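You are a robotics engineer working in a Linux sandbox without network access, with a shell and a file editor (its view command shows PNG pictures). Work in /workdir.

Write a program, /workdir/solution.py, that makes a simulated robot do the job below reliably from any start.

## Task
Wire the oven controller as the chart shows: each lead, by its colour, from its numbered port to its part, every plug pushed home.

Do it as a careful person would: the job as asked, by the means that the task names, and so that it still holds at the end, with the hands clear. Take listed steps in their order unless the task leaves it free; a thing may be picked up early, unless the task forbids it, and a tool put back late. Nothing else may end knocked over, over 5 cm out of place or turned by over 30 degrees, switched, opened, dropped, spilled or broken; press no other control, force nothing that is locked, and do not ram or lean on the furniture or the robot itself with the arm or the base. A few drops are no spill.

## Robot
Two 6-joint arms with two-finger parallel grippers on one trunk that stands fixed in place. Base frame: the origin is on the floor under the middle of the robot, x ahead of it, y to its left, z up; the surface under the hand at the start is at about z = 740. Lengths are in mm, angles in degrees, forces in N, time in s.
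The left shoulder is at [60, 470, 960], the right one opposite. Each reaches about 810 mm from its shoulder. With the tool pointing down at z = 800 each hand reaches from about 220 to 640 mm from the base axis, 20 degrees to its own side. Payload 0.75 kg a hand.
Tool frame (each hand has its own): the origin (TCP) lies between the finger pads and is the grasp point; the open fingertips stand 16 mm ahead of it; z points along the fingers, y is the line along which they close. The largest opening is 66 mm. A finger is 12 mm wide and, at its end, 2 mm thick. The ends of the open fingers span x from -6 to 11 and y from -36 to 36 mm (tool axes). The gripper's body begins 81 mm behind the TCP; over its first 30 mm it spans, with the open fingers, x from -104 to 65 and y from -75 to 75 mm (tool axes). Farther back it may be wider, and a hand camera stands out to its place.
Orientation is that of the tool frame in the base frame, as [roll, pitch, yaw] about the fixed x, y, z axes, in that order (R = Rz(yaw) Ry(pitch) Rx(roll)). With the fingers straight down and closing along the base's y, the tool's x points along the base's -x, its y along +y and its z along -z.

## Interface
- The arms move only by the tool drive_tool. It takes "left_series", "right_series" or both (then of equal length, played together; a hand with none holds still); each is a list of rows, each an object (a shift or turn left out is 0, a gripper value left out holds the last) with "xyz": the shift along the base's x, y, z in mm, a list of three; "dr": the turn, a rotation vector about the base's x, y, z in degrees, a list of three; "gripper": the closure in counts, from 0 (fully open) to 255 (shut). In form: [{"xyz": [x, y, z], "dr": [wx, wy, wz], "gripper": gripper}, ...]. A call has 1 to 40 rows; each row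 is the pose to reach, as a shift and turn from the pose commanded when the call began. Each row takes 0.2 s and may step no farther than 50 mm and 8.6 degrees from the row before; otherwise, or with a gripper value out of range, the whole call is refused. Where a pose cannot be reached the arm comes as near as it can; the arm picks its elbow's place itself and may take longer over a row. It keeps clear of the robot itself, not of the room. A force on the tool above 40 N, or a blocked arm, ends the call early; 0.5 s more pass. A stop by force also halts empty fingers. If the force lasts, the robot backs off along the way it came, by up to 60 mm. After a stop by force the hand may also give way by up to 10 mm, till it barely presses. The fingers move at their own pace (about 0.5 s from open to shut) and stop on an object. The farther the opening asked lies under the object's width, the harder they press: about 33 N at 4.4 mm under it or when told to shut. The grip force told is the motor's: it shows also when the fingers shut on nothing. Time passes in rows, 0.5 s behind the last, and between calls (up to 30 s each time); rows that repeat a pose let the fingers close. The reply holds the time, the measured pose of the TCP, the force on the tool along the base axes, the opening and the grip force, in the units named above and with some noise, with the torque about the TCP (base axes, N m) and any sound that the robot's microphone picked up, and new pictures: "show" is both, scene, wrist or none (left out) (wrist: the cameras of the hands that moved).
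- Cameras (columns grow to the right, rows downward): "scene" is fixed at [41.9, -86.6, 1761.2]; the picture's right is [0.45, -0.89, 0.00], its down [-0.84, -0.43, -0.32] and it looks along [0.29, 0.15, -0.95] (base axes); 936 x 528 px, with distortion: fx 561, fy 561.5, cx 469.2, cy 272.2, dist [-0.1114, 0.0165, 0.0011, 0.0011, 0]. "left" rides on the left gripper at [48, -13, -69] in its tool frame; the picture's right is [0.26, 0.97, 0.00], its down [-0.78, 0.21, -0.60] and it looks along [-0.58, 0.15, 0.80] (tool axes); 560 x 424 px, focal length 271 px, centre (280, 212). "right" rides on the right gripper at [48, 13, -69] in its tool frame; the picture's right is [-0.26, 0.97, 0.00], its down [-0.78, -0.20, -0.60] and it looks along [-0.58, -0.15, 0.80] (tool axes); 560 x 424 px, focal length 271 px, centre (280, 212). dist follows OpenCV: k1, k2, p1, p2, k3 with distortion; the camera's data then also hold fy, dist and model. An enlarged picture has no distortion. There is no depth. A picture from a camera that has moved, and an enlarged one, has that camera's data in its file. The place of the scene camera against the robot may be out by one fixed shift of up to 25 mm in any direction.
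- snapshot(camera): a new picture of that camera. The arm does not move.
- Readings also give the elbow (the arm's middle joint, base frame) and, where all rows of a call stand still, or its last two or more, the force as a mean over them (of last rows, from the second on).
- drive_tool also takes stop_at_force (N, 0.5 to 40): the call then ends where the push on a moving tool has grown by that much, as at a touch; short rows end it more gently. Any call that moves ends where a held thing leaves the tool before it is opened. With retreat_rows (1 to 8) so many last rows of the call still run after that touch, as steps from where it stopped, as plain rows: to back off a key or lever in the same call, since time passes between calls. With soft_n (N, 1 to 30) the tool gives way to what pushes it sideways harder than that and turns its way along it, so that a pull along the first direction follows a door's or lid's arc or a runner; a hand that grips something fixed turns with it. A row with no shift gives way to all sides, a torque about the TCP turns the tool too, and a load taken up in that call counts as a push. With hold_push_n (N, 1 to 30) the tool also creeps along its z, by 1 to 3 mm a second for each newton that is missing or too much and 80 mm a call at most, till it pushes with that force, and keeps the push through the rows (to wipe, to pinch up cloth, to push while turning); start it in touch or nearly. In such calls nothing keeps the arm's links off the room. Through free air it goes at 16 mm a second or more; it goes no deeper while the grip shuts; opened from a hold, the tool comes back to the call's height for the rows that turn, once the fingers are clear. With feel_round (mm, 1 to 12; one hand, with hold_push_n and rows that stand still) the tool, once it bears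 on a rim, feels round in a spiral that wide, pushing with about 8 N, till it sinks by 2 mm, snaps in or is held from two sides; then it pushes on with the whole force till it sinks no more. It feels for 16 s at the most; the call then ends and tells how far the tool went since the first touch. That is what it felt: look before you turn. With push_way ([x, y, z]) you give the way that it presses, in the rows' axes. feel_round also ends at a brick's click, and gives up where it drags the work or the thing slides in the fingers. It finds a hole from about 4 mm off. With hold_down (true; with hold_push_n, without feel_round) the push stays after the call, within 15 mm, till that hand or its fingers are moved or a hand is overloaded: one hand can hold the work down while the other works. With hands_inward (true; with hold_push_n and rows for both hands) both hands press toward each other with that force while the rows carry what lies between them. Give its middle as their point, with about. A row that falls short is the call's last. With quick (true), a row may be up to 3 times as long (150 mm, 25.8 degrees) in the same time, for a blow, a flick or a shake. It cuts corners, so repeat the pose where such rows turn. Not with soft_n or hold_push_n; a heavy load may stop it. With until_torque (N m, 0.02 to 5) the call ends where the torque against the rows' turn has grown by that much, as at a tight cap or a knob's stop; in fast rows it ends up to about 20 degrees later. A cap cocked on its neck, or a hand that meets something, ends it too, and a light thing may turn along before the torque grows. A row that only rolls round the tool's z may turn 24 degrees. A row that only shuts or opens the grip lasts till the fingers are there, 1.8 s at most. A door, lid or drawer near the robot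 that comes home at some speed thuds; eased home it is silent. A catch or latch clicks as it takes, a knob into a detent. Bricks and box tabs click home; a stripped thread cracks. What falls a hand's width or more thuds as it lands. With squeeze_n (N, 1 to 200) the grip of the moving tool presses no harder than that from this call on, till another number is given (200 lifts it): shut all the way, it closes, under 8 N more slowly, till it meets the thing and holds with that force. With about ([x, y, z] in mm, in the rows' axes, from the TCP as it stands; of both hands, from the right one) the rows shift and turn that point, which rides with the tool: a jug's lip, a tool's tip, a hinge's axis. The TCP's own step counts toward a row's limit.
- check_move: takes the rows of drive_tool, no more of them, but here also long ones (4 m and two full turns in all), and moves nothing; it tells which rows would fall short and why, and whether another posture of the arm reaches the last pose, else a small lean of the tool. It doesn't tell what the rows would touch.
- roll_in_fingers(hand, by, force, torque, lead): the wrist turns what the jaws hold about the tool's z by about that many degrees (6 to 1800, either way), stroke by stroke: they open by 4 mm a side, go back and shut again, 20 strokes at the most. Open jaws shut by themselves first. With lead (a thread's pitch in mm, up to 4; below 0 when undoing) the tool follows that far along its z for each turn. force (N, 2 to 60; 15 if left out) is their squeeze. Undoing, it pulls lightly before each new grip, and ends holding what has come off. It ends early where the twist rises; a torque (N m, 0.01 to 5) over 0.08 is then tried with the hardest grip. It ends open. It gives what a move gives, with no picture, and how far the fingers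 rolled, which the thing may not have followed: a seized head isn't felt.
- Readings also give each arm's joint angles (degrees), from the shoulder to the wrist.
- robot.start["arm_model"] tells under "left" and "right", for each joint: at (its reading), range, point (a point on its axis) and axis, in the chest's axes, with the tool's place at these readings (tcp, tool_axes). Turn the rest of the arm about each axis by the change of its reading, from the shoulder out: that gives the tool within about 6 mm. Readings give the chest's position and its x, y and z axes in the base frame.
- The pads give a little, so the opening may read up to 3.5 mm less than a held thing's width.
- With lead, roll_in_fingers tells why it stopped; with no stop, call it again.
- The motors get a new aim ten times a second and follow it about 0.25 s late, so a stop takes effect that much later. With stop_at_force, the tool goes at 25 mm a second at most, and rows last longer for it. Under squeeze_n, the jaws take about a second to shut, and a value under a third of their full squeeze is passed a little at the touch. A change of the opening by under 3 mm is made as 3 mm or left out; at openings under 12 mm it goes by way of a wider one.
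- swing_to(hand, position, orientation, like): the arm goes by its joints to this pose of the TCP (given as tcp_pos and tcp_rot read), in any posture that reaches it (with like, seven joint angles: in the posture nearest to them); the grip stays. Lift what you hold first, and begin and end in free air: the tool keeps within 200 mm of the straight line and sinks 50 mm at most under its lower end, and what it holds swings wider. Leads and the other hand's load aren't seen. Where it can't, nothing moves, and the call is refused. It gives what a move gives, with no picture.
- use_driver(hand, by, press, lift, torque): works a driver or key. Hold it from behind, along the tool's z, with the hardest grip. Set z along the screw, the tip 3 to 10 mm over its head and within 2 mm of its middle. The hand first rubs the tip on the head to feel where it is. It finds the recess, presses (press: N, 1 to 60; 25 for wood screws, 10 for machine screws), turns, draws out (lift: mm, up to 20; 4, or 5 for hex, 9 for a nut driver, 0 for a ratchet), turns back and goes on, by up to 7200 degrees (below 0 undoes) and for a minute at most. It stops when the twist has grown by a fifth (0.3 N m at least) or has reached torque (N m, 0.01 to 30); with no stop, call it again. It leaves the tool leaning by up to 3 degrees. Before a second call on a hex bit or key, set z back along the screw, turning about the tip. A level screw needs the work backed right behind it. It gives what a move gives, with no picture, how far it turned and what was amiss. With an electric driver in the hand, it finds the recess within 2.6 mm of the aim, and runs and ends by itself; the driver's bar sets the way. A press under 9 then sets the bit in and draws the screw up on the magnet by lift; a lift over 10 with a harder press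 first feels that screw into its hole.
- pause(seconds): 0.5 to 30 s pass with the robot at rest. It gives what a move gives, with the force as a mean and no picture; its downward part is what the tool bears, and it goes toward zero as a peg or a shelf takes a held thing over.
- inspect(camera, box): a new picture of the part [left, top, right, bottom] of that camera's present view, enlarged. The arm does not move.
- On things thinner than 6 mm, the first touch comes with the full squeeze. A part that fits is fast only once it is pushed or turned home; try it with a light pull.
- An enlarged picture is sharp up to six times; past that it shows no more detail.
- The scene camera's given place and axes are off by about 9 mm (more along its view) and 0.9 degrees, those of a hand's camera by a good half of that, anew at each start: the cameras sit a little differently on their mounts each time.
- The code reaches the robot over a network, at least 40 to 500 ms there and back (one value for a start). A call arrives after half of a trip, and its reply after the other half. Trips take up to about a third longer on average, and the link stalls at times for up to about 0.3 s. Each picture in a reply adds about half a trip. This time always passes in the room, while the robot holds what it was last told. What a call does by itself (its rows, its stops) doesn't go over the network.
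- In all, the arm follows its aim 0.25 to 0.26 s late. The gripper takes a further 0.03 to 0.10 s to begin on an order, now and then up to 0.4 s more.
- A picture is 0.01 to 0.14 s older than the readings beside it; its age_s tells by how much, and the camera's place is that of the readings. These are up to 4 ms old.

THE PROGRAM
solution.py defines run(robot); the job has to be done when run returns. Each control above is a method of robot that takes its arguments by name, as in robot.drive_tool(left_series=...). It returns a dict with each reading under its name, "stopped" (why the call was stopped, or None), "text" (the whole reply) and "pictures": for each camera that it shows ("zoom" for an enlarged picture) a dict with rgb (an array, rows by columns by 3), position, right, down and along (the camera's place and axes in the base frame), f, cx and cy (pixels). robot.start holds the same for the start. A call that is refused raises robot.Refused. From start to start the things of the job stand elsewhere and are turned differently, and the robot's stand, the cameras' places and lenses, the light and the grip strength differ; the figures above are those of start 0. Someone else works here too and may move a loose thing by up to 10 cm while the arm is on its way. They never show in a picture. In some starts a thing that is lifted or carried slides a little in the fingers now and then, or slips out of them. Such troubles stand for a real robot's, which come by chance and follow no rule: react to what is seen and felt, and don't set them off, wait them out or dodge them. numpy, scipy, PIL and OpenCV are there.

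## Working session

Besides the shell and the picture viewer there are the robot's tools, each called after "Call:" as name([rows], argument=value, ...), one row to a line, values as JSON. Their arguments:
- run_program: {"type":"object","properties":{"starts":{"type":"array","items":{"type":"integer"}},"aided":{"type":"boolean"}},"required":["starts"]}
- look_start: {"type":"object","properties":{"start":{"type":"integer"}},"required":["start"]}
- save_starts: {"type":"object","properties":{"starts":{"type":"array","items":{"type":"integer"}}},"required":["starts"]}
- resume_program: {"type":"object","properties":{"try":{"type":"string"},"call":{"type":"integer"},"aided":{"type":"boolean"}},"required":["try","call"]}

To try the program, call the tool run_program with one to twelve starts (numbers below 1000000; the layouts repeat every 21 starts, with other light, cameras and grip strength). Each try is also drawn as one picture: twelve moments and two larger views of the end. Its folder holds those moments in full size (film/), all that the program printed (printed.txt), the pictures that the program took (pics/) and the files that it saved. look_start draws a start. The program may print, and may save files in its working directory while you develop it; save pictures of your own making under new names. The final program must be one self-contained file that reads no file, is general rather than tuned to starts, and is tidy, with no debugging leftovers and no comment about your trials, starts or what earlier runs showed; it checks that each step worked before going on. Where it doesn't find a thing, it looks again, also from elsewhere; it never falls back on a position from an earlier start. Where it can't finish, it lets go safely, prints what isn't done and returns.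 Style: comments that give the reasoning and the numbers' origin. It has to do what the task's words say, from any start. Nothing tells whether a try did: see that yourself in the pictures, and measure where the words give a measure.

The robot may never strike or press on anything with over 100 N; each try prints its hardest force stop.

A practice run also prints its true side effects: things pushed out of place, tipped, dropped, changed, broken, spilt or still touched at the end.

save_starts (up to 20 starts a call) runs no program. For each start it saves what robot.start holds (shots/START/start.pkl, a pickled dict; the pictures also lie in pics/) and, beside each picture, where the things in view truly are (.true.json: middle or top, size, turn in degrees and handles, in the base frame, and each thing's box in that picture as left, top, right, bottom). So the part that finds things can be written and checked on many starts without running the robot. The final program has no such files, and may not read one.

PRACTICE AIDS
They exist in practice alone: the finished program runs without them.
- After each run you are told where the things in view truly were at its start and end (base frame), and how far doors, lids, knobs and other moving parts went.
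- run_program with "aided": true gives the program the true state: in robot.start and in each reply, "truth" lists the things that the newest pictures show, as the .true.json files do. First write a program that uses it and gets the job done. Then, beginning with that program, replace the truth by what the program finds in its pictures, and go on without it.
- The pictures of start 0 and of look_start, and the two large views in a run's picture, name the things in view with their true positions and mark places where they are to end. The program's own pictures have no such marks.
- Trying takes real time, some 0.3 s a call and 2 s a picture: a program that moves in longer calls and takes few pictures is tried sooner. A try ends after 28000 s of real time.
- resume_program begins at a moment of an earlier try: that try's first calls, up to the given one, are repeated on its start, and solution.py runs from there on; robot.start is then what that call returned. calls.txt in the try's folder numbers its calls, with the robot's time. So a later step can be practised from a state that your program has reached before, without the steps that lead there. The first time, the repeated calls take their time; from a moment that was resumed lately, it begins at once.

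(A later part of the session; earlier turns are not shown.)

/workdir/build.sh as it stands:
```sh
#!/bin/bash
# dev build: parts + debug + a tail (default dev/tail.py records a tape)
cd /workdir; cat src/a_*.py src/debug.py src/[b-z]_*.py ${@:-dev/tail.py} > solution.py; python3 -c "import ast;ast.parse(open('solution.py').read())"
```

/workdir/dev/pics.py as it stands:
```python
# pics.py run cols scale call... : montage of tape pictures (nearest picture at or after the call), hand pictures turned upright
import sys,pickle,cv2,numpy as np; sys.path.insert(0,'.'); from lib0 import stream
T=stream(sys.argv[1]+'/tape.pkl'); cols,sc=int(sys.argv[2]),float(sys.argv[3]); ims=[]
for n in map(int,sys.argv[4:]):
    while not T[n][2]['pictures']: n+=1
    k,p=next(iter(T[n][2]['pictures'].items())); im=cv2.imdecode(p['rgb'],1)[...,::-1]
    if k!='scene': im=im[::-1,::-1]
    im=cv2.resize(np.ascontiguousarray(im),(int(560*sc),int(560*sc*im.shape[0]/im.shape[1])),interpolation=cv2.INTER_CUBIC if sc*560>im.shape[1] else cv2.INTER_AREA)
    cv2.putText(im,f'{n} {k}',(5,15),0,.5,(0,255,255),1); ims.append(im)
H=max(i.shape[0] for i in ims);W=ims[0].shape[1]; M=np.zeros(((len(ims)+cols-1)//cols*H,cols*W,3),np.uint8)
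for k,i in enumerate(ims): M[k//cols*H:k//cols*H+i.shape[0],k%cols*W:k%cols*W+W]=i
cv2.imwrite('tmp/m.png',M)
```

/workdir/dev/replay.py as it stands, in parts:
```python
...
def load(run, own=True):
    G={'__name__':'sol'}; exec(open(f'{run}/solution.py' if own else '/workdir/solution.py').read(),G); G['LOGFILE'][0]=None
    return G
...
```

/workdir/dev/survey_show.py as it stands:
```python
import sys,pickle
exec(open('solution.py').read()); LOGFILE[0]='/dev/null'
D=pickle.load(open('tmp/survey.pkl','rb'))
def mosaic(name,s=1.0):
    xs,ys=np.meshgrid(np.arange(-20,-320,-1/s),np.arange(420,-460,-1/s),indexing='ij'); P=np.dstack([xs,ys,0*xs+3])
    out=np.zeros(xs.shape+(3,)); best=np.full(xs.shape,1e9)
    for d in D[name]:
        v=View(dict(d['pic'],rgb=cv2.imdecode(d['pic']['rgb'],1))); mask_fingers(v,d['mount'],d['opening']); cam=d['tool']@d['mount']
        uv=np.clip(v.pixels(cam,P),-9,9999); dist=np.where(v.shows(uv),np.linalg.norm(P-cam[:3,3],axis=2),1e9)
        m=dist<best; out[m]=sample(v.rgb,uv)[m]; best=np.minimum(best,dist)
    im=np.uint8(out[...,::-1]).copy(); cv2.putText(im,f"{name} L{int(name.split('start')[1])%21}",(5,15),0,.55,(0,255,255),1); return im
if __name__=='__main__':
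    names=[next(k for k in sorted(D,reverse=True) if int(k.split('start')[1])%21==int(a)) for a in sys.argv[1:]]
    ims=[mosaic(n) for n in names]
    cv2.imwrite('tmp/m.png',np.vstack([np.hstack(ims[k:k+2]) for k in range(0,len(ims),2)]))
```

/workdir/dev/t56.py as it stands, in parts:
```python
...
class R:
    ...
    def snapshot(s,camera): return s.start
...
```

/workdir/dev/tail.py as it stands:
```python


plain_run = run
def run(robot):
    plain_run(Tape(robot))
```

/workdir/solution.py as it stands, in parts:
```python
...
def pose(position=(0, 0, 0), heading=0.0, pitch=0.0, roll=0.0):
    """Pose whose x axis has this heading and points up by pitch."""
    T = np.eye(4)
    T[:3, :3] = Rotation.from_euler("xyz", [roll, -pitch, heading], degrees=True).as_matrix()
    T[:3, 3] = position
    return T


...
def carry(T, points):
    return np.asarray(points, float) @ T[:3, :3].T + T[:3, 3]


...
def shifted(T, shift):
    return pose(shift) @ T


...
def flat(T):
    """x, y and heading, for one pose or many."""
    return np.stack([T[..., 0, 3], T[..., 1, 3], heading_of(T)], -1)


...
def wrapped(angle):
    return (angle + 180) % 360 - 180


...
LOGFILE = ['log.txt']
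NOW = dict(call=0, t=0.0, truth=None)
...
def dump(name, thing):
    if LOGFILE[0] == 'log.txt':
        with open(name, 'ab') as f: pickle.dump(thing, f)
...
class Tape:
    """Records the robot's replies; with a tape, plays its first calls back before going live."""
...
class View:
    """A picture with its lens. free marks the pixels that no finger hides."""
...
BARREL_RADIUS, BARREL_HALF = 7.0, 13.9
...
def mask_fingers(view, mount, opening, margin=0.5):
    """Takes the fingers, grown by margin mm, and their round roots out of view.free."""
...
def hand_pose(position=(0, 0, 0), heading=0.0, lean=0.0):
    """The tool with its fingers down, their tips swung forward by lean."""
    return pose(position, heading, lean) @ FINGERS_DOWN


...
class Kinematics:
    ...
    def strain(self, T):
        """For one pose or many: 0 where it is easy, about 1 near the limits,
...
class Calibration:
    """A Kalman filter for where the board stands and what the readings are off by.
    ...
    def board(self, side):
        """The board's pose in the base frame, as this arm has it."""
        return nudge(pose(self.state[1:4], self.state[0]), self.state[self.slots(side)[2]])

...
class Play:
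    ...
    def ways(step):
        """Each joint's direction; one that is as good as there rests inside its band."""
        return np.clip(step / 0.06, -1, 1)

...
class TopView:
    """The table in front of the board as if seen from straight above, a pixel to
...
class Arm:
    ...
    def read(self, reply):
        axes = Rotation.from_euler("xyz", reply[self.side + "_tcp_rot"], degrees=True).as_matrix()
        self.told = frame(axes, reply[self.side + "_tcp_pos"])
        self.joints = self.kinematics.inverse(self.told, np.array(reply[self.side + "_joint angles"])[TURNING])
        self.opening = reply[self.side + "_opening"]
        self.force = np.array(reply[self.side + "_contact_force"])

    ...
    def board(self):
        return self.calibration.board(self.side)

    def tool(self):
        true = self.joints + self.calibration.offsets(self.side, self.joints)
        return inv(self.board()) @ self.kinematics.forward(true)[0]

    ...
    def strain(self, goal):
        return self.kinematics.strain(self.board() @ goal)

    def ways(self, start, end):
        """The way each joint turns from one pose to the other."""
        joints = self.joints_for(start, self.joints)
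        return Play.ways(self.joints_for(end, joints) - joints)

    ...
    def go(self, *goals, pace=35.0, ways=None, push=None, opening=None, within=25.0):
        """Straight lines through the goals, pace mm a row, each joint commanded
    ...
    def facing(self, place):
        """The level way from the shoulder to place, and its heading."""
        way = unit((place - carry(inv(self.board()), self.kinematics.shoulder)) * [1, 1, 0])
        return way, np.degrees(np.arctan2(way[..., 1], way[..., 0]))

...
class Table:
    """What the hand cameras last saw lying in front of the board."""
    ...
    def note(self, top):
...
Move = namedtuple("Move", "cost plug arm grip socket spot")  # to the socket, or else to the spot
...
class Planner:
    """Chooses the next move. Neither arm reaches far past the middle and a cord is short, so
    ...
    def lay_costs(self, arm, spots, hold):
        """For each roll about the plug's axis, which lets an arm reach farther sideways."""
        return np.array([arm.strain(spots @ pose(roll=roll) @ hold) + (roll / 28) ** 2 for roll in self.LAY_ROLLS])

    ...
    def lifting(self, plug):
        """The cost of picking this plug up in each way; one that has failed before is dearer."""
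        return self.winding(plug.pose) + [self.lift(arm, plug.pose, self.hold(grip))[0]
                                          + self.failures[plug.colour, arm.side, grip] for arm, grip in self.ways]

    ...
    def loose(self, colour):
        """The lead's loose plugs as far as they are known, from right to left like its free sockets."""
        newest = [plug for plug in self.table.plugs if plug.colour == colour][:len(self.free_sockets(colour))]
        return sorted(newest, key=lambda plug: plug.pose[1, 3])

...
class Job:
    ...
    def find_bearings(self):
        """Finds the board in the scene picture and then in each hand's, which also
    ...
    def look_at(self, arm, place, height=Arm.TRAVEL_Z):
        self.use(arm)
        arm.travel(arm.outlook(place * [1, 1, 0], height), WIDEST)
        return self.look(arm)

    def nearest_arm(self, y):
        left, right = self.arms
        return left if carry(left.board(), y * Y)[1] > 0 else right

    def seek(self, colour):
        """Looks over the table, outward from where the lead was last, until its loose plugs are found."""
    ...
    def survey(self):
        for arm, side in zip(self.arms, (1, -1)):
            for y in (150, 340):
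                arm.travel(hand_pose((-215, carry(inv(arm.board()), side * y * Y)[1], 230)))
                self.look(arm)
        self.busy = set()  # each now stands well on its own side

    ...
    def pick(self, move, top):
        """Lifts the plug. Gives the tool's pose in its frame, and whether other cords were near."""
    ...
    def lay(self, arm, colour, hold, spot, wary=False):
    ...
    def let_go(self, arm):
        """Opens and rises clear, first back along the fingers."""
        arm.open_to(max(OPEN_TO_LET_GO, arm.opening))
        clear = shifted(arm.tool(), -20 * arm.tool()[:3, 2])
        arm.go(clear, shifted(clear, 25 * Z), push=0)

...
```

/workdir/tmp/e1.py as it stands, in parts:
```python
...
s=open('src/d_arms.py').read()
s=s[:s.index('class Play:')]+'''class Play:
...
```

```bash
cd /workdir && cat > dev/x_hoist.py <<'E'


def aloft(arm, place, wish):
    leans = np.arange(0, 91, 10)
    poses = np.array([hand_pose(place, arm.facing(np.array(place, float))[1], lean) for lean in leans])
    cost = arm.strain(poses) + ((leans - wish) / 40) ** 2
    log('aloft', np.array(place, float), leans[cost.argmin()], cost.min())
    return poses[cost.argmin()]

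def truth(colour, job):
    b = job.arms[0].board(); o = np.array([min((495,545),key=lambda v:abs(v-b[0,3])), min((20,70,120),key=lambda v:abs(v-b[1,3])), 740])
    return ' '.join(f"{t['name'][0]}{t['name'].split()[1][0]}{(np.array(t['centre'])-o).astype(int)}{'' if 'lead' in t['name'] else round(wrapped(t['yaw']+90))}" for t in NOW['truth'] if colour in t['name'] and 'chart' not in t['name'])

def trial(job, colour, s, y_far, y_held):
    pl = job.planner; job.seek(colour)
    arm = job.arms[s < 0]
    for _ in range(2):
        plug = max(pl.loose(colour), key=lambda p: s * p.pose[1, 3])
        top = job.look_at(arm, plug.pose[:3, 3])
    plug = max(pl.loose(colour), key=lambda p: s * p.pose[1, 3])
    spot = pose((-122, y_held, BARREL_RADIUS), 15 * np.sign(y_held - y_far))
    costs = [c + (np.inf if a is not arm or g[1] else pl.lay_costs(a, spot, pl.hold(g)).min()) for c, (a, g) in zip(pl.lifting(plug), pl.ways)]
    grip = pl.ways[np.argmin(costs)][1]
    log('HOIST', colour, flat(plug.pose), grip, min(costs))
    move = Move(0, plug, arm, grip, None, spot)
    hold, _ = job.pick(move, top)
    snap = lambda tag: (job.robot.snapshot(camera='scene'), log('T', tag, truth(colour, job)))
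    y = plug.pose[1, 3]
    arm.go(shifted(arm.tool(), 80 * Z))
    for z, lean in ((220, 20), (380, 45), (550, 70)):
        arm.go(aloft(arm, (-130, y, z), lean), pace=25)
    snap('up')
    arm.go(aloft(arm, (-50, y_far, 550), 70), pace=15)
    job.robot.pause(seconds=3)
    snap('over')
    for x, part, z, lean in ((-50, 0, 490, 65), (-170, 0, 410, 50), (-250, 0.3, 280, 25), (-220, 1, 130, 10)):
        arm.go(aloft(arm, (x, y_far + part * (y_held - y_far), z), lean), pace=15)
        snap(z)
    job.lay(arm, colour, hold, spot)
    job.look_at(arm, np.array([-170, (y_far + y_held) / 2, 0]), 220)
    snap('laid'); log('ALL', truth('', job))

def run(robot):
    job = Job(Tape(robot)); job.find_bearings(); job.survey()
    job.chart = {"blue": ("port 1", "GAS"), "green": ("port 2", "FONTE"), "red": ("port 3", "FAISCA"), "yellow": ("port 4", "SONDA"), "white": ("port 5", "ALARME")}
    job.planner = Planner(job.arms, job.table, job.chart, job.wired)
    job.robot.snapshot(camera='scene'); log('ALL', truth('', job))
    for args in (('green', -1, -470, -590), ('red', 1, 520, 400)):
        try: trial(job, *args)
        except Trouble as t: log('TROUBLE', t); print(t); job.let_go(job.arms[args[1] < 0])
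E
./build.sh dev/x_hoist.py; cat > tmp/t.py <<'E'
exec(open('solution.py').read()); LOGFILE[0]=None
import pickle
class R:
    def __init__(s,n): s.start=pickle.load(open(f'shots/{n}/start.pkl','rb'))
for bx,by in ((495,20),(545,120)):
  job=Job(R(0)); c=Calibration((bx,by,740),0)
  for a in job.arms: a.calibration=c
  log=lambda *a:L.append(f'{a[2]}:{a[3]:.1f}')
  for y in (-600,-470,-300,-150,0,150,300,420,540):
    L=[]; arm=job.nearest_arm(y)
    for x,z,lean in ((-130,220,20),(-130,380,45),(-130,550,70),(-50,550,70),(-50,490,65),(-170,410,50),(-250,280,25),(-220,130,10)): aloft(arm,(x,y,z),lean)
    print(bx,y,*L)
E
python3 tmp/t.py
```

```text
495 -600 20:0.0 40:0.0 70:0.0 70:0.0 60:0.0 50:0.0 20:0.0 10:0.0
495 -470 20:0.0 40:0.0 70:0.0 70:0.0 60:0.0 50:0.0 20:0.0 10:0.0
495 -300 20:0.0 40:0.0 70:0.0 70:0.0 60:0.0 50:0.0 20:0.0 10:0.0
495 -150 20:0.0 40:0.0 70:0.0 70:0.1 70:0.0 50:0.0 20:0.0 10:0.0
495 0 20:0.0 50:0.0 80:0.1 80:0.4 70:0.2 50:0.0 20:0.0 10:0.0
495 150 20:0.0 40:0.0 70:0.0 70:0.0 60:0.0 50:0.0 20:0.0 10:0.0
495 300 20:0.0 40:0.0 70:0.0 70:0.0 60:0.0 50:0.0 20:0.0 10:0.0
495 420 20:0.0 40:0.0 70:0.0 70:0.0 60:0.0 50:0.0 20:0.0 10:0.0
495 540 20:0.0 40:0.0 70:0.0 70:0.0 60:0.0 50:0.0 20:0.0 10:0.0
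545 -600 20:0.0 40:0.0 70:0.0 70:0.0 60:0.0 50:0.0 20:0.0 10:0.0
545 -470 20:0.0 40:0.0 70:0.0 70:0.0 60:0.0 50:0.0 20:0.0 10:0.0
545 -300 20:0.0 40:0.0 70:0.0 80:0.1 70:0.0 50:0.0 20:0.0 10:0.0
545 -150 30:0.1 50:0.0 80:0.2 80:0.7 70:0.5 50:0.0 30:0.0 10:0.0
545 0 20:0.0 40:0.0 70:0.0 80:0.1 70:0.0 50:0.0 20:0.0 10:0.0
545 150 20:0.0 40:0.0 70:0.0 70:0.0 60:0.0 50:0.0 20:0.0 10:0.0
545 300 20:0.0 40:0.0 70:0.0 70:0.0 60:0.0 50:0.0 20:0.0 10:0.0
545 420 20:0.0 40:0.0 70:0.0 70:0.0 60:0.0 50:0.0 20:0.0 10:0.0
545 540 20:0.0 40:0.0 70:0.0 70:0.0 60:0.0 50:0.0 20:0.0 10:0.0
```

Call:
run_program(starts=[85,86,89,75,77,92], aided=true)

```text
start 85: the program ran to its end; ended at 129 s after 85 calls; force stops 0; side effects: none; picture: runs/026_start85/film.png
truly, at the start (base frame, mm): red lead middle [347.0, 305.0, 743.0]; red plug middle [445.0, 387.0, 747.0], turned -60.0 degrees; red plug middle [473.0, 345.0, 747.0], turned -67.0 degrees; white lead middle [313.0, 191.0, 744.0]; white plug middle [437.0, 203.0, 747.0], turned -99.0 degrees; white plug middle [448.0, 149.0, 747.0], turned -96.0 degrees; blue lead middle [334.0, 25.0, 743.0]; blue plug middle [462.0, 54.0, 747.0], turned -88.0 degrees; blue plug middle [463.0, 3.0, 747.0], turned -88.0 degrees; yellow lead middle [320.0, -138.0, 744.0]; yellow plug middle [430.0, -63.0, 747.0], turned -67.0 degrees; yellow plug middle [450.0, -110.0, 747.0], turned -67.0 degrees; green lead middle [339.0, -228.0, 744.0]; green plug middle [470.0, -238.0, 747.0], turned -107.0 degrees; green plug middle [455.0, -288.0, 747.0], turned -107.0 degrees
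truly, at the end (base frame, mm): red lead middle [333.0, 584.0, 744.0]; red plug middle [430.0, 516.0, 747.0], turned -121.0 degrees; red plug middle [440.0, 646.0, 747.0], turned -62.0 degrees; white lead middle [313.0, 191.0, 743.0]; white plug middle [437.0, 204.0, 747.0], turned -99.0 degrees; white plug middle [448.0, 149.0, 747.0], turned -96.0 degrees; blue lead middle [334.0, 25.0, 743.0]; blue plug middle [462.0, 54.0, 747.0], turned -88.0 degrees; blue plug middle [463.0, 3.0, 747.0], turned -88.0 degrees; yellow lead middle [393.0, -208.0, 743.0]; yellow plug middle [428.0, -64.0, 747.0], turned -21.0 degrees; yellow plug middle [454.0, -112.0, 747.0], turned -16.0 degrees; green lead middle [313.0, -428.0, 743.0]; green plug middle [453.0, -383.0, 747.0], turned -77.0 degrees; green plug middle [431.0, -474.0, 747.0], turned -100.0 degrees

start 86: the program ran to its end; ended at 109 s after 85 calls; force stops 0; side effects: none; picture: runs/026_start86/film.png
truly, at the start (base frame, mm): red lead middle [336.0, 285.0, 743.0]; red plug middle [442.0, 362.0, 747.0], turned -66.0 degrees; red plug middle [463.0, 315.0, 747.0], turned -66.0 degrees; white lead middle [301.0, 149.0, 743.0]; white plug middle [433.0, 143.0, 747.0], turned -104.0 degrees; white plug middle [421.0, 92.0, 747.0], turned -104.0 degrees; blue lead middle [323.0, -70.0, 743.0]; blue plug middle [444.0, -26.0, 747.0], turned -79.0 degrees; blue plug middle [455.0, -76.0, 747.0], turned -84.0 degrees; yellow lead middle [363.0, -197.0, 744.0]; yellow plug middle [495.0, -194.0, 747.0], turned -99.0 degrees; yellow plug middle [487.0, -245.0, 747.0], turned -101.0 degrees; green lead middle [326.0, -288.0, 744.0]; green plug middle [447.0, -333.0, 747.0], turned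 -120.0 degrees; green plug middle [422.0, -378.0, 747.0], turned -120.0 degrees; wiring chart middle [774.0, 94.0, 873.0], turned -91.0 degrees
truly, at the end (base frame, mm): red lead middle [336.0, 483.0, 744.0]; red plug middle [433.0, 417.0, 747.0], turned -120.0 degrees; red plug middle [443.0, 548.0, 747.0], turned -62.0 degrees; white lead middle [301.0, 149.0, 743.0]; white plug middle [433.0, 143.0, 747.0], turned -104.0 degrees; white plug middle [421.0, 92.0, 747.0], turned -104.0 degrees; blue lead middle [323.0, -70.0, 743.0]; blue plug middle [444.0, -26.0, 747.0], turned -79.0 degrees; blue plug middle [455.0, -76.0, 747.0], turned -84.0 degrees; yellow lead middle [396.0, -304.0, 743.0]; yellow plug middle [494.0, -192.0, 747.0], turned -50.0 degrees; yellow plug middle [495.0, -249.0, 747.0], turned -44.0 degrees; green lead middle [311.0, -514.0, 743.0]; green plug middle [451.0, -480.0, 747.0], turned -85.0 degrees; green plug middle [428.0, -573.0, 747.0], turned -105.0 degrees

start 89: the program ran to its end; ended at 127 s after 85 calls; force stops 0; side effects: none; picture: runs/026_start89/film.png
truly, at the start (base frame, mm): red lead middle [310.0, 274.0, 744.0]; red plug middle [438.0, 301.0, 747.0], turned -89.0 degrees; red plug middle [439.0, 249.0, 747.0], turned -91.0 degrees; white lead middle [328.0, 194.0, 743.0]; white plug middle [460.0, 184.0, 747.0], turned -105.0 degrees; white plug middle [446.0, 134.0, 747.0], turned -105.0 degrees; blue lead middle [320.0, -49.0, 743.0]; blue plug middle [447.0, -20.0, 747.0], turned -89.0 degrees; blue plug middle [448.0, -72.0, 747.0], turned -89.0 degrees; yellow lead middle [265.0, -182.0, 743.0]; yellow plug middle [394.0, -146.0, 747.0], turned -87.0 degrees; yellow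 plug middle [396.0, -197.0, 747.0], turned -85.0 degrees; green lead middle [305.0, -227.0, 744.0]; green plug middle [433.0, -247.0, 747.0], turned -107.0 degrees; green plug middle [419.0, -293.0, 747.0], turned -114.0 degrees
truly, at the end (base frame, mm): red lead middle [287.0, 471.0, 743.0]; red plug middle [382.0, 415.0, 747.0], turned -115.0 degrees; red plug middle [394.0, 543.0, 747.0], turned -56.0 degrees; white lead middle [328.0, 194.0, 743.0]; white plug middle [460.0, 184.0, 747.0], turned -105.0 degrees; white plug middle [446.0, 134.0, 747.0], turned -105.0 degrees; blue lead middle [320.0, -49.0, 743.0]; blue plug middle [447.0, -20.0, 747.0], turned -89.0 degrees; blue plug middle [448.0, -72.0, 747.0], turned -89.0 degrees; yellow lead middle [286.0, -234.0, 743.0]; yellow plug middle [394.0, -144.0, 747.0], turned -69.0 degrees; yellow plug middle [436.0, -269.0, 747.0], turned -91.0 degrees; green lead middle [266.0, -511.0, 743.0]; green plug middle [405.0, -470.0, 747.0], turned -85.0 degrees; green plug middle [383.0, -570.0, 747.0], turned -104.0 degrees

start 75: the program ran to its end; ended at 109 s after 85 calls; force stops 0; side effects: none; picture: runs/026_start75/film.png
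truly, at the start (base frame, mm): red lead middle [256.0, 330.0, 743.0]; red plug middle [380.0, 371.0, 747.0], turned -83.0 degrees; red plug middle [386.0, 319.0, 747.0], turned -83.0 degrees; white lead middle [291.0, 125.0, 743.0]; white plug middle [422.0, 139.0, 747.0], turned -95.0 degrees; white plug middle [418.0, 88.0, 747.0], turned -95.0 degrees; blue lead middle [288.0, -129.0, 745.0]; blue plug middle [393.0, -45.0, 747.0], turned -64.0 degrees; blue plug middle [412.0, -99.0, 747.0], turned -63.0 degrees; yellow lead middle [315.0, -217.0, 743.0]; yellow plug middle [449.0, -186.0, 747.0], turned -89.0 degrees; yellow plug middle [441.0, -239.0, 747.0], turned -85.0 degrees; green lead middle [315.0, -259.0, 745.0]; green plug middle [438.0, -303.0, 747.0], turned -122.0 degrees; green plug middle [409.0, -347.0, 747.0], turned -122.0 degrees
truly, at the end (base frame, mm): red lead middle [288.0, 484.0, 744.0]; red plug middle [379.0, 415.0, 747.0], turned -120.0 degrees; red plug middle [399.0, 546.0, 747.0], turned -63.0 degrees; white lead middle [291.0, 125.0, 743.0]; white plug middle [422.0, 139.0, 747.0], turned -95.0 degrees; white plug middle [418.0, 88.0, 747.0], turned -95.0 degrees; blue lead middle [388.0, -249.0, 750.0]; blue plug middle [381.0, -85.0, 747.0], turned 5.0 degrees; blue plug middle [408.0, -166.0, 749.0], turned 7.0 degrees; yellow lead middle [308.0, -225.0, 743.0]; yellow plug middle [449.0, -186.0, 748.0], turned -88.0 degrees; yellow plug middle [425.0, -317.0, 747.0], turned -117.0 degrees; green lead middle [270.0, -505.0, 743.0]; green plug middle [410.0, -487.0, 747.0], turned -95.0 degrees; green plug middle [380.0, -571.0, 747.0], turned -104.0 degrees

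start 77: the program ran to its end; ended at 117 s after 85 calls; force stops 0; side effects: none; picture: runs/026_start77/film.png
truly, at the start (base frame, mm): red lead middle [323.0, 191.0, 743.0]; red plug middle [420.0, 277.0, 747.0], turned -62.0 degrees; red plug middle [448.0, 230.0, 747.0], turned -65.0 degrees; white lead middle [356.0, 173.0, 744.0]; white plug middle [496.0, 175.0, 747.0], turned -104.0 degrees; white plug middle [469.0, 115.0, 747.0], turned -100.0 degrees; blue lead middle [298.0, 5.0, 743.0]; blue plug middle [427.0, 18.0, 747.0], turned -96.0 degrees; blue plug middle [422.0, -33.0, 747.0], turned -96.0 degrees; yellow lead middle [325.0, -199.0, 743.0]; yellow plug middle [440.0, -133.0, 747.0], turned -71.0 degrees; yellow plug middle [456.0, -181.0, 747.0], turned -71.0 degrees; green lead middle [361.0, -278.0, 744.0]; green plug middle [492.0, -280.0, 747.0], turned -102.0 degrees; green plug middle [481.0, -331.0, 747.0], turned -102.0 degrees
truly, at the end (base frame, mm): red lead middle [337.0, 487.0, 744.0]; red plug middle [432.0, 415.0, 747.0], turned -122.0 degrees; red plug middle [446.0, 549.0, 747.0], turned -63.0 degrees; white lead middle [403.0, 244.0, 743.0]; white plug middle [494.0, 167.0, 747.0], turned -145.0 degrees; blue lead middle [298.0, 5.0, 743.0]; blue plug middle [427.0, 18.0, 747.0], turned -96.0 degrees; blue plug middle [422.0, -33.0, 747.0], turned -96.0 degrees; yellow lead middle [382.0, -268.0, 743.0]; yellow plug middle [438.0, -132.0, 747.0], turned -31.0 degrees; yellow plug middle [463.0, -184.0, 747.0], turned -29.0 degrees; green lead middle [308.0, -512.0, 743.0]; green plug middle [445.0, -473.0, 747.0], turned -83.0 degrees; green plug middle [429.0, -570.0, 747.0], turned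 -104.0 degrees

start 92: the program ran to its end; ended at 111 s after 89 calls; force stops 0; side effects: none; picture: runs/026_start92/film.png
truly, at the start (base frame, mm): red lead middle [282.0, 313.0, 742.0]; red plug middle [412.0, 324.0, 747.0], turned -97.0 degrees; red plug middle [406.0, 272.0, 747.0], turned -97.0 degrees; white lead middle [366.0, 175.0, 743.0]; white plug middle [493.0, 137.0, 747.0], turned -118.0 degrees; white plug middle [468.0, 91.0, 747.0], turned -118.0 degrees; blue lead middle [337.0, -44.0, 743.0]; blue plug middle [449.0, 24.0, 747.0], turned -70.0 degrees; blue plug middle [466.0, -25.0, 747.0], turned -70.0 degrees; yellow lead middle [360.0, -188.0, 743.0]; yellow plug middle [486.0, -147.0, 747.0], turned -83.0 degrees; yellow plug middle [493.0, -197.0, 747.0], turned -88.0 degrees; green lead middle [379.0, -246.0, 744.0]; green plug middle [509.0, -251.0, 747.0], turned -103.0 degrees; green plug middle [497.0, -302.0, 747.0], turned -102.0 degrees
truly, at the end (base frame, mm): red lead middle [313.0, 469.0, 744.0]; red plug middle [434.0, 413.0, 747.0], turned 81.0 degrees; red plug middle [451.0, 531.0, 747.0], turned 108.0 degrees; white lead middle [366.0, 175.0, 743.0]; white plug middle [493.0, 137.0, 747.0], turned -118.0 degrees; white plug middle [468.0, 91.0, 747.0], turned -118.0 degrees; blue lead middle [337.0, -44.0, 743.0]; blue plug middle [449.0, 24.0, 747.0], turned -70.0 degrees; blue plug middle [466.0, -25.0, 747.0], turned -70.0 degrees; yellow lead middle [369.0, -232.0, 743.0]; yellow plug middle [486.0, -145.0, 747.0], turned -67.0 degrees; yellow plug middle [499.0, -228.0, 747.0], turned -73.0 degrees; green lead middle [289.0, -525.0, 743.0]; green plug middle [404.0, -475.0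, 747.0], turned -84.0 degrees; green plug middle [431.0, -572.0, 747.0], turned -101.0 degrees
```

```bash
cd /workdir; grep -E " T " runs/026_start92/log.txt | cut -c1-130;  grep -E " T " runs/026_start75/log.txt | cut -c1-130 | head -7; python3 dev/pics.py runs/026_start75 4 0.85 $(grep -E " T " runs/026_start75/log.txt | head -7 | sed 's/^\[\([0-9]*\).*/\1/') 14
```

```text
[31 34s] T up gl[-138 -351  320] gp[-136 -355   76]-147 gp[-116 -313  553]26
[34 40s] T over gl[ -86 -494  313] gp[-120 -502   71]-168 gp[ -27 -468  543]3
[36 42s] T 490 gl[ -91 -499  264] gp[-119 -480   33]-164 gp[ -32 -469  482]3
[38 45s] T 410 gl[-222 -490  200] gp[-136 -472   13]156 gp[-156 -469  408]3
[40 48s] T 280 gl[-298 -503  108] gp[-140 -482    8]114 gp[-238 -508  264]-5
[42 52s] T 130 gl[-297 -530   39] gp[-141 -493    7]8 gp[-211 -594  116]-21
[51 62s] T laid gl[-256 -545    3] gp[-141 -495    7]6 gp[-114 -592    7]-11
[69 83s] T up rl[-130  346  313] rp[-115  300  551]-22 rp[-140  377   72]149
[72 91s] T over rl[-57 532 307] rp[-33 524 548]10 rp[-59 515  64]-174
[74 92s] T 490 rl[-81 544 262] rp[-35 521 490]10 rp[-66 515  33]-172
[76 95s] T 410 rl[-198  540  189] rp[-158  523  409]13 rp[-91 517  11]-169
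[78 98s] T 280 rl[-268  504   95] rp[-240  485  269]9 rp[-94 520   7]-159
[80 102s] T 130 rl[-273  473   45] rp[-212  398  123]-9 rp[-95 514   7]-160
[89 111s] T laid rl[-232  449    4] rp[-111  393    7]171 rp[-94 511   7]-162
[27 32s] T up gl[-129 -329  308] gp[-132 -270   70]-154 gp[-117 -356  549]26
[30 39s] T over gl[ -43 -510  306] gp[ -33 -542   65]-174 gp[ -32 -470  545]6
[32 40s] T 490 gl[ -80 -486  253] gp[ -62 -481   27]171 gp[ -37 -467  485]6
[34 43s] T 410 gl[-188 -493  187] gp[ -80 -486    9]157 gp[-160 -470  411]7
[36 47s] T 280 gl[-262 -507   93] gp[ -84 -494    7]156 gp[-244 -509  269]-4
[38 50s] T 130 gl[-258 -522   63] gp[ -85 -506    7]3 gp[-214 -591  120]-24
[47 59s] T laid gl[-225 -525    3] gp[ -85 -507    7]-5 gp[-115 -591    7]-14
```

View /workdir/tmp/m.png

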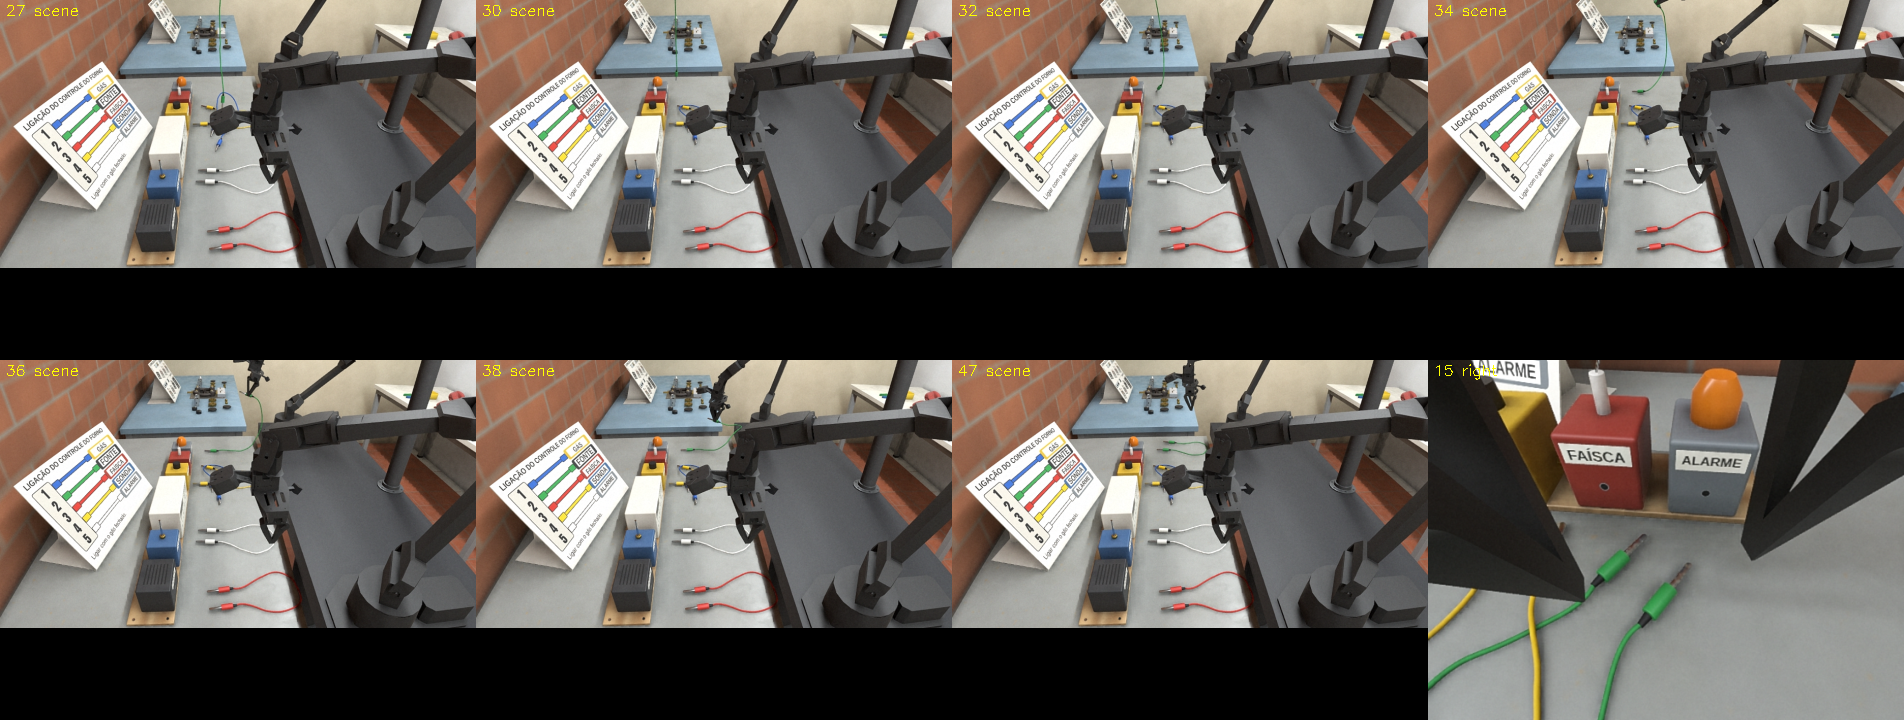

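```bash
cd /workdir
for s in 85 75 92; do awk '/at grasp/{f=1} /T over/{f=0} f&&/miss/{printf "%s ", $0}' runs/026_start$s/log.txt | sed 's/\[[0-9]* [0-9]*s\] *miss//g' | tr -s ' ' | cut -c1-900; echo; done
cat > tmp/touch.py <<'E'
import sys,pickle,itertools
exec(open('solution.py').read()); LOGFILE[0]='/dev/null'
D=pickle.load(open('tmp/survey.pkl','rb')); out={}
for name in sorted(D,key=lambda k:int(k.split('start')[1])%21):
    t=Table()
    for d in D[name]:
        v=View(dict(d['pic'],rgb=cv2.imdecode(d['pic']['rgb'],1))); mask_fingers(v,d['mount'],d['opening'])
        t.note(TopView(v,d['tool']@d['mount']))
    out[name]=({c:np.uint8(m*255) for c,m in t.colours.items()},[(p.colour,p.pose) for p in t.plugs])
pickle.dump(out,open('tmp/touch.pkl','wb'))
E
time python3 tmp/touch.py
python3 - <<'E'
import glob,re
for run in sorted(glob.glob('/workdir/runs/02[024]_*')+glob.glob('/workdir/runs/01[56]_*')):
    prev=None
    for l in open(run+'/log.txt'):
        m=re.match(r'\[(\d+) .*send (\w+) (\d+) .*F \[.*?\] ([\d.]+)',l)
        if m:
            o=float(m[4])
            if prev and 10.5<prev<14 and o<9 and int(m[3])>1: print(run,l[:90])
            prev=o
E
```

```text
 [ 0.04 -0.22 -0.05 -2.71 -0.89 0.48] [-0.24 0.66 0. 0.9 1.58 -5.03] [-0.1 0.68 -0.04 0.31 -0.09 -1.13] [-0.8 0.22 -0.01 -0.97 0.74 -2.84] [-0.31 0.32 0.34 4.33 -0.32 -7.14] [ 0.33 0.35 -0.11 -0.47 0.89 -4.07] [ 0.09 0.42 0.12 -0.69 0.55 -1.85] [ 0.06 0.64 -0.49 1.93 -0.76 -3.37] [-0.15 0.15 0.32 0.31 -0.53 -1.88] [ 0.07 0.32 0.16 1.17 1.58 -3.81] 

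 [-0.14 -0.12 -0.36 1.52 -0.96 -1.44] [ 0.17 0.74 -0.16 -1.6 0.63 -2.3 ] [-0.57 0.47 -0.15 0.23 -1.23 -2.68] [ 0.18 0.49 0.33 2.01 1.2 -2.29] [-0.18 0.89 0. 4.88 -0.22 -6.54] [-0.26 -0.32 0.17 2.18 0.02 1.65] [ 0.05 0.41 0.04 0.98 -1.32 -2.52] [ 0.12 0.79 -0.49 1.32 0.1 -0.9 ] [ 0.01 0.41 -0.47 -1.46 -0.57 -2.46] [ 0.38 1.23 0.07 8.11 1.02 -10.08] 

 [ 0.1 -0.55 -0.32 1.72 0.08 1.96] [ 0.04 0.03 0.13 -0.02 0.53 0.75] [ 0.04 0. 0.16 -0.01 -1.38 0.78] [ 0.13 -0.15 0.03 0.22 0.18 -0.81] [ 0.05 0.01 -0.15 -0.24 0.03 -0.55] [ 0.25 0.77 0.32 -0.55 1.96 -2.98] [-0.41 0.52 -0.54 1.18 -1.27 -2.43] [-0.15 0.24 0.3 -1.05 -0.83 1.17] [-0.44 1.13 -0. 5.41 1.92 -8.94] [ 0.06 0.07 0.08 -0.4 -0.23 -1.19] [ 0.13 0.87 -0.37 -0.5 -0.72 -5.01] [ 0.28 0.38 -0.25 -0.71 -1. -2.58] [ 0.05 0.25 0.35 1.54 0.99 -1.3 ] [-0.04 0.43 -0.18 2.95 1.27 -5.22] 

/workdir/runs/022_start61 [764 1156s] send left 2 [-111.74  107.68   39.97] q [33. 35. 95. -1. 52. 27.] lag [ 2.99 -
real	0m39.731s
user	0m37.047s
sys	0m3.473s
```

```bash
cd /workdir && cat > tmp/touch2.py <<'E'
import sys,pickle,itertools
exec(open('solution.py').read()); LOGFILE[0]='/dev/null'
D=pickle.load(open('tmp/touch.pkl','rb'))
for name,(maps,plugs) in D.items():
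    away=np.ones(TopView.SHAPE,bool)
    for c,P in plugs: away&=np.linalg.norm(TopView.GRID-carry(P,20*X),axis=2)>32
    m={c:np.uint8((v>150)&away) for c,v in maps.items()}
    r=[]
    for a,b in itertools.combinations(['red','white','blue','yellow','green'],2):
        k=np.ones((7,7),np.uint8)
        n=min((cv2.dilate(m[a],k)&m[b]).sum(),(cv2.dilate(m[b],k)&m[a]).sum())
        if n: r.append(f'{a[0]}{b[0]}{n}')
    print('L%d'%(int(name.split('start')[1])%21),len(plugs),*r,end=' | ')
E
python3 tmp/touch2.py | fold -w 200; python3 dev/survey_show.py 3 4 6 9 10 11 13 15 16 17
```

```text
L0 9 rw112 wg19 yg65 | L0 8 rw124 wg42 yg58 | L0 9 rw116 wg109 yg60 | L0 8 rw112 wg23 yg59 | L1 8 rw136 yg72 | L1 7 rw126 wy2 yg75 | L1 8 rw143 yg73 | L1 7 rw137 yg71 | L2 8 rw42 by10 yg72 | L2 9 rw33
 by4 yg71 | L2 8 rw46 by17 yg76 | L2 9 rw37 by14 yg65 | L3 9 wb44 by65 | L3 8 wb50 by70 | L4 9 by48 | L4 9 ry1 by43 | L5 8 rw37 yg86 | L5 9 rw30 yg83 | L5 8 rw35 yg85 | L5 8 rw33 yg96 | L6 9 wb21 wy1 
by89 | L6 8 by66 | L7 10 rb92 wb81 | L7 10 rb59 wb68 | L7 7 rb78 wb57 | L7 10 rb80 wb61 | L8 8 yg90 | L8 9 rw9 yg84 | L8 8 rw3 yg92 | L8 8 rw2 yg90 | L9 8 rw65 wb178 wy2 | L9 8 rw30 wb125 | L10 9 ry6 
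rg126 yg7 | L10 9 rg114 | L11 8 rw48 | L12 10 ry1 wb1 wy26 by44 bg81 yg100 | L12 9 rw19 by51 bg93 yg98 | L12 7 wb5 by49 bg104 yg106 | L13 7 rw47 yg49 | L14 9 rw98 yg74 | L14 10 rw105 yg74 | L14 9 rw10
1 yg74 | L15 8 rw20 wb42 by56 | L16 7 rw5 ry1 wb24 | L16 7 rw41 wb20 | L16 7 rw74 wb35 | L17 8 rw50 by199 | L17 8 rw54 by172 | L17 8 rw50 by175 | L18 8 rw108 rg10 wy9 by18 | L18 7 rg2 by13 | L18 8 rw3
 by30 | L19 9 rw50 wb66 yg28 | L19 9 rw55 wb50 yg29 | L19 9 rw25 wb60 yg29 | 
```

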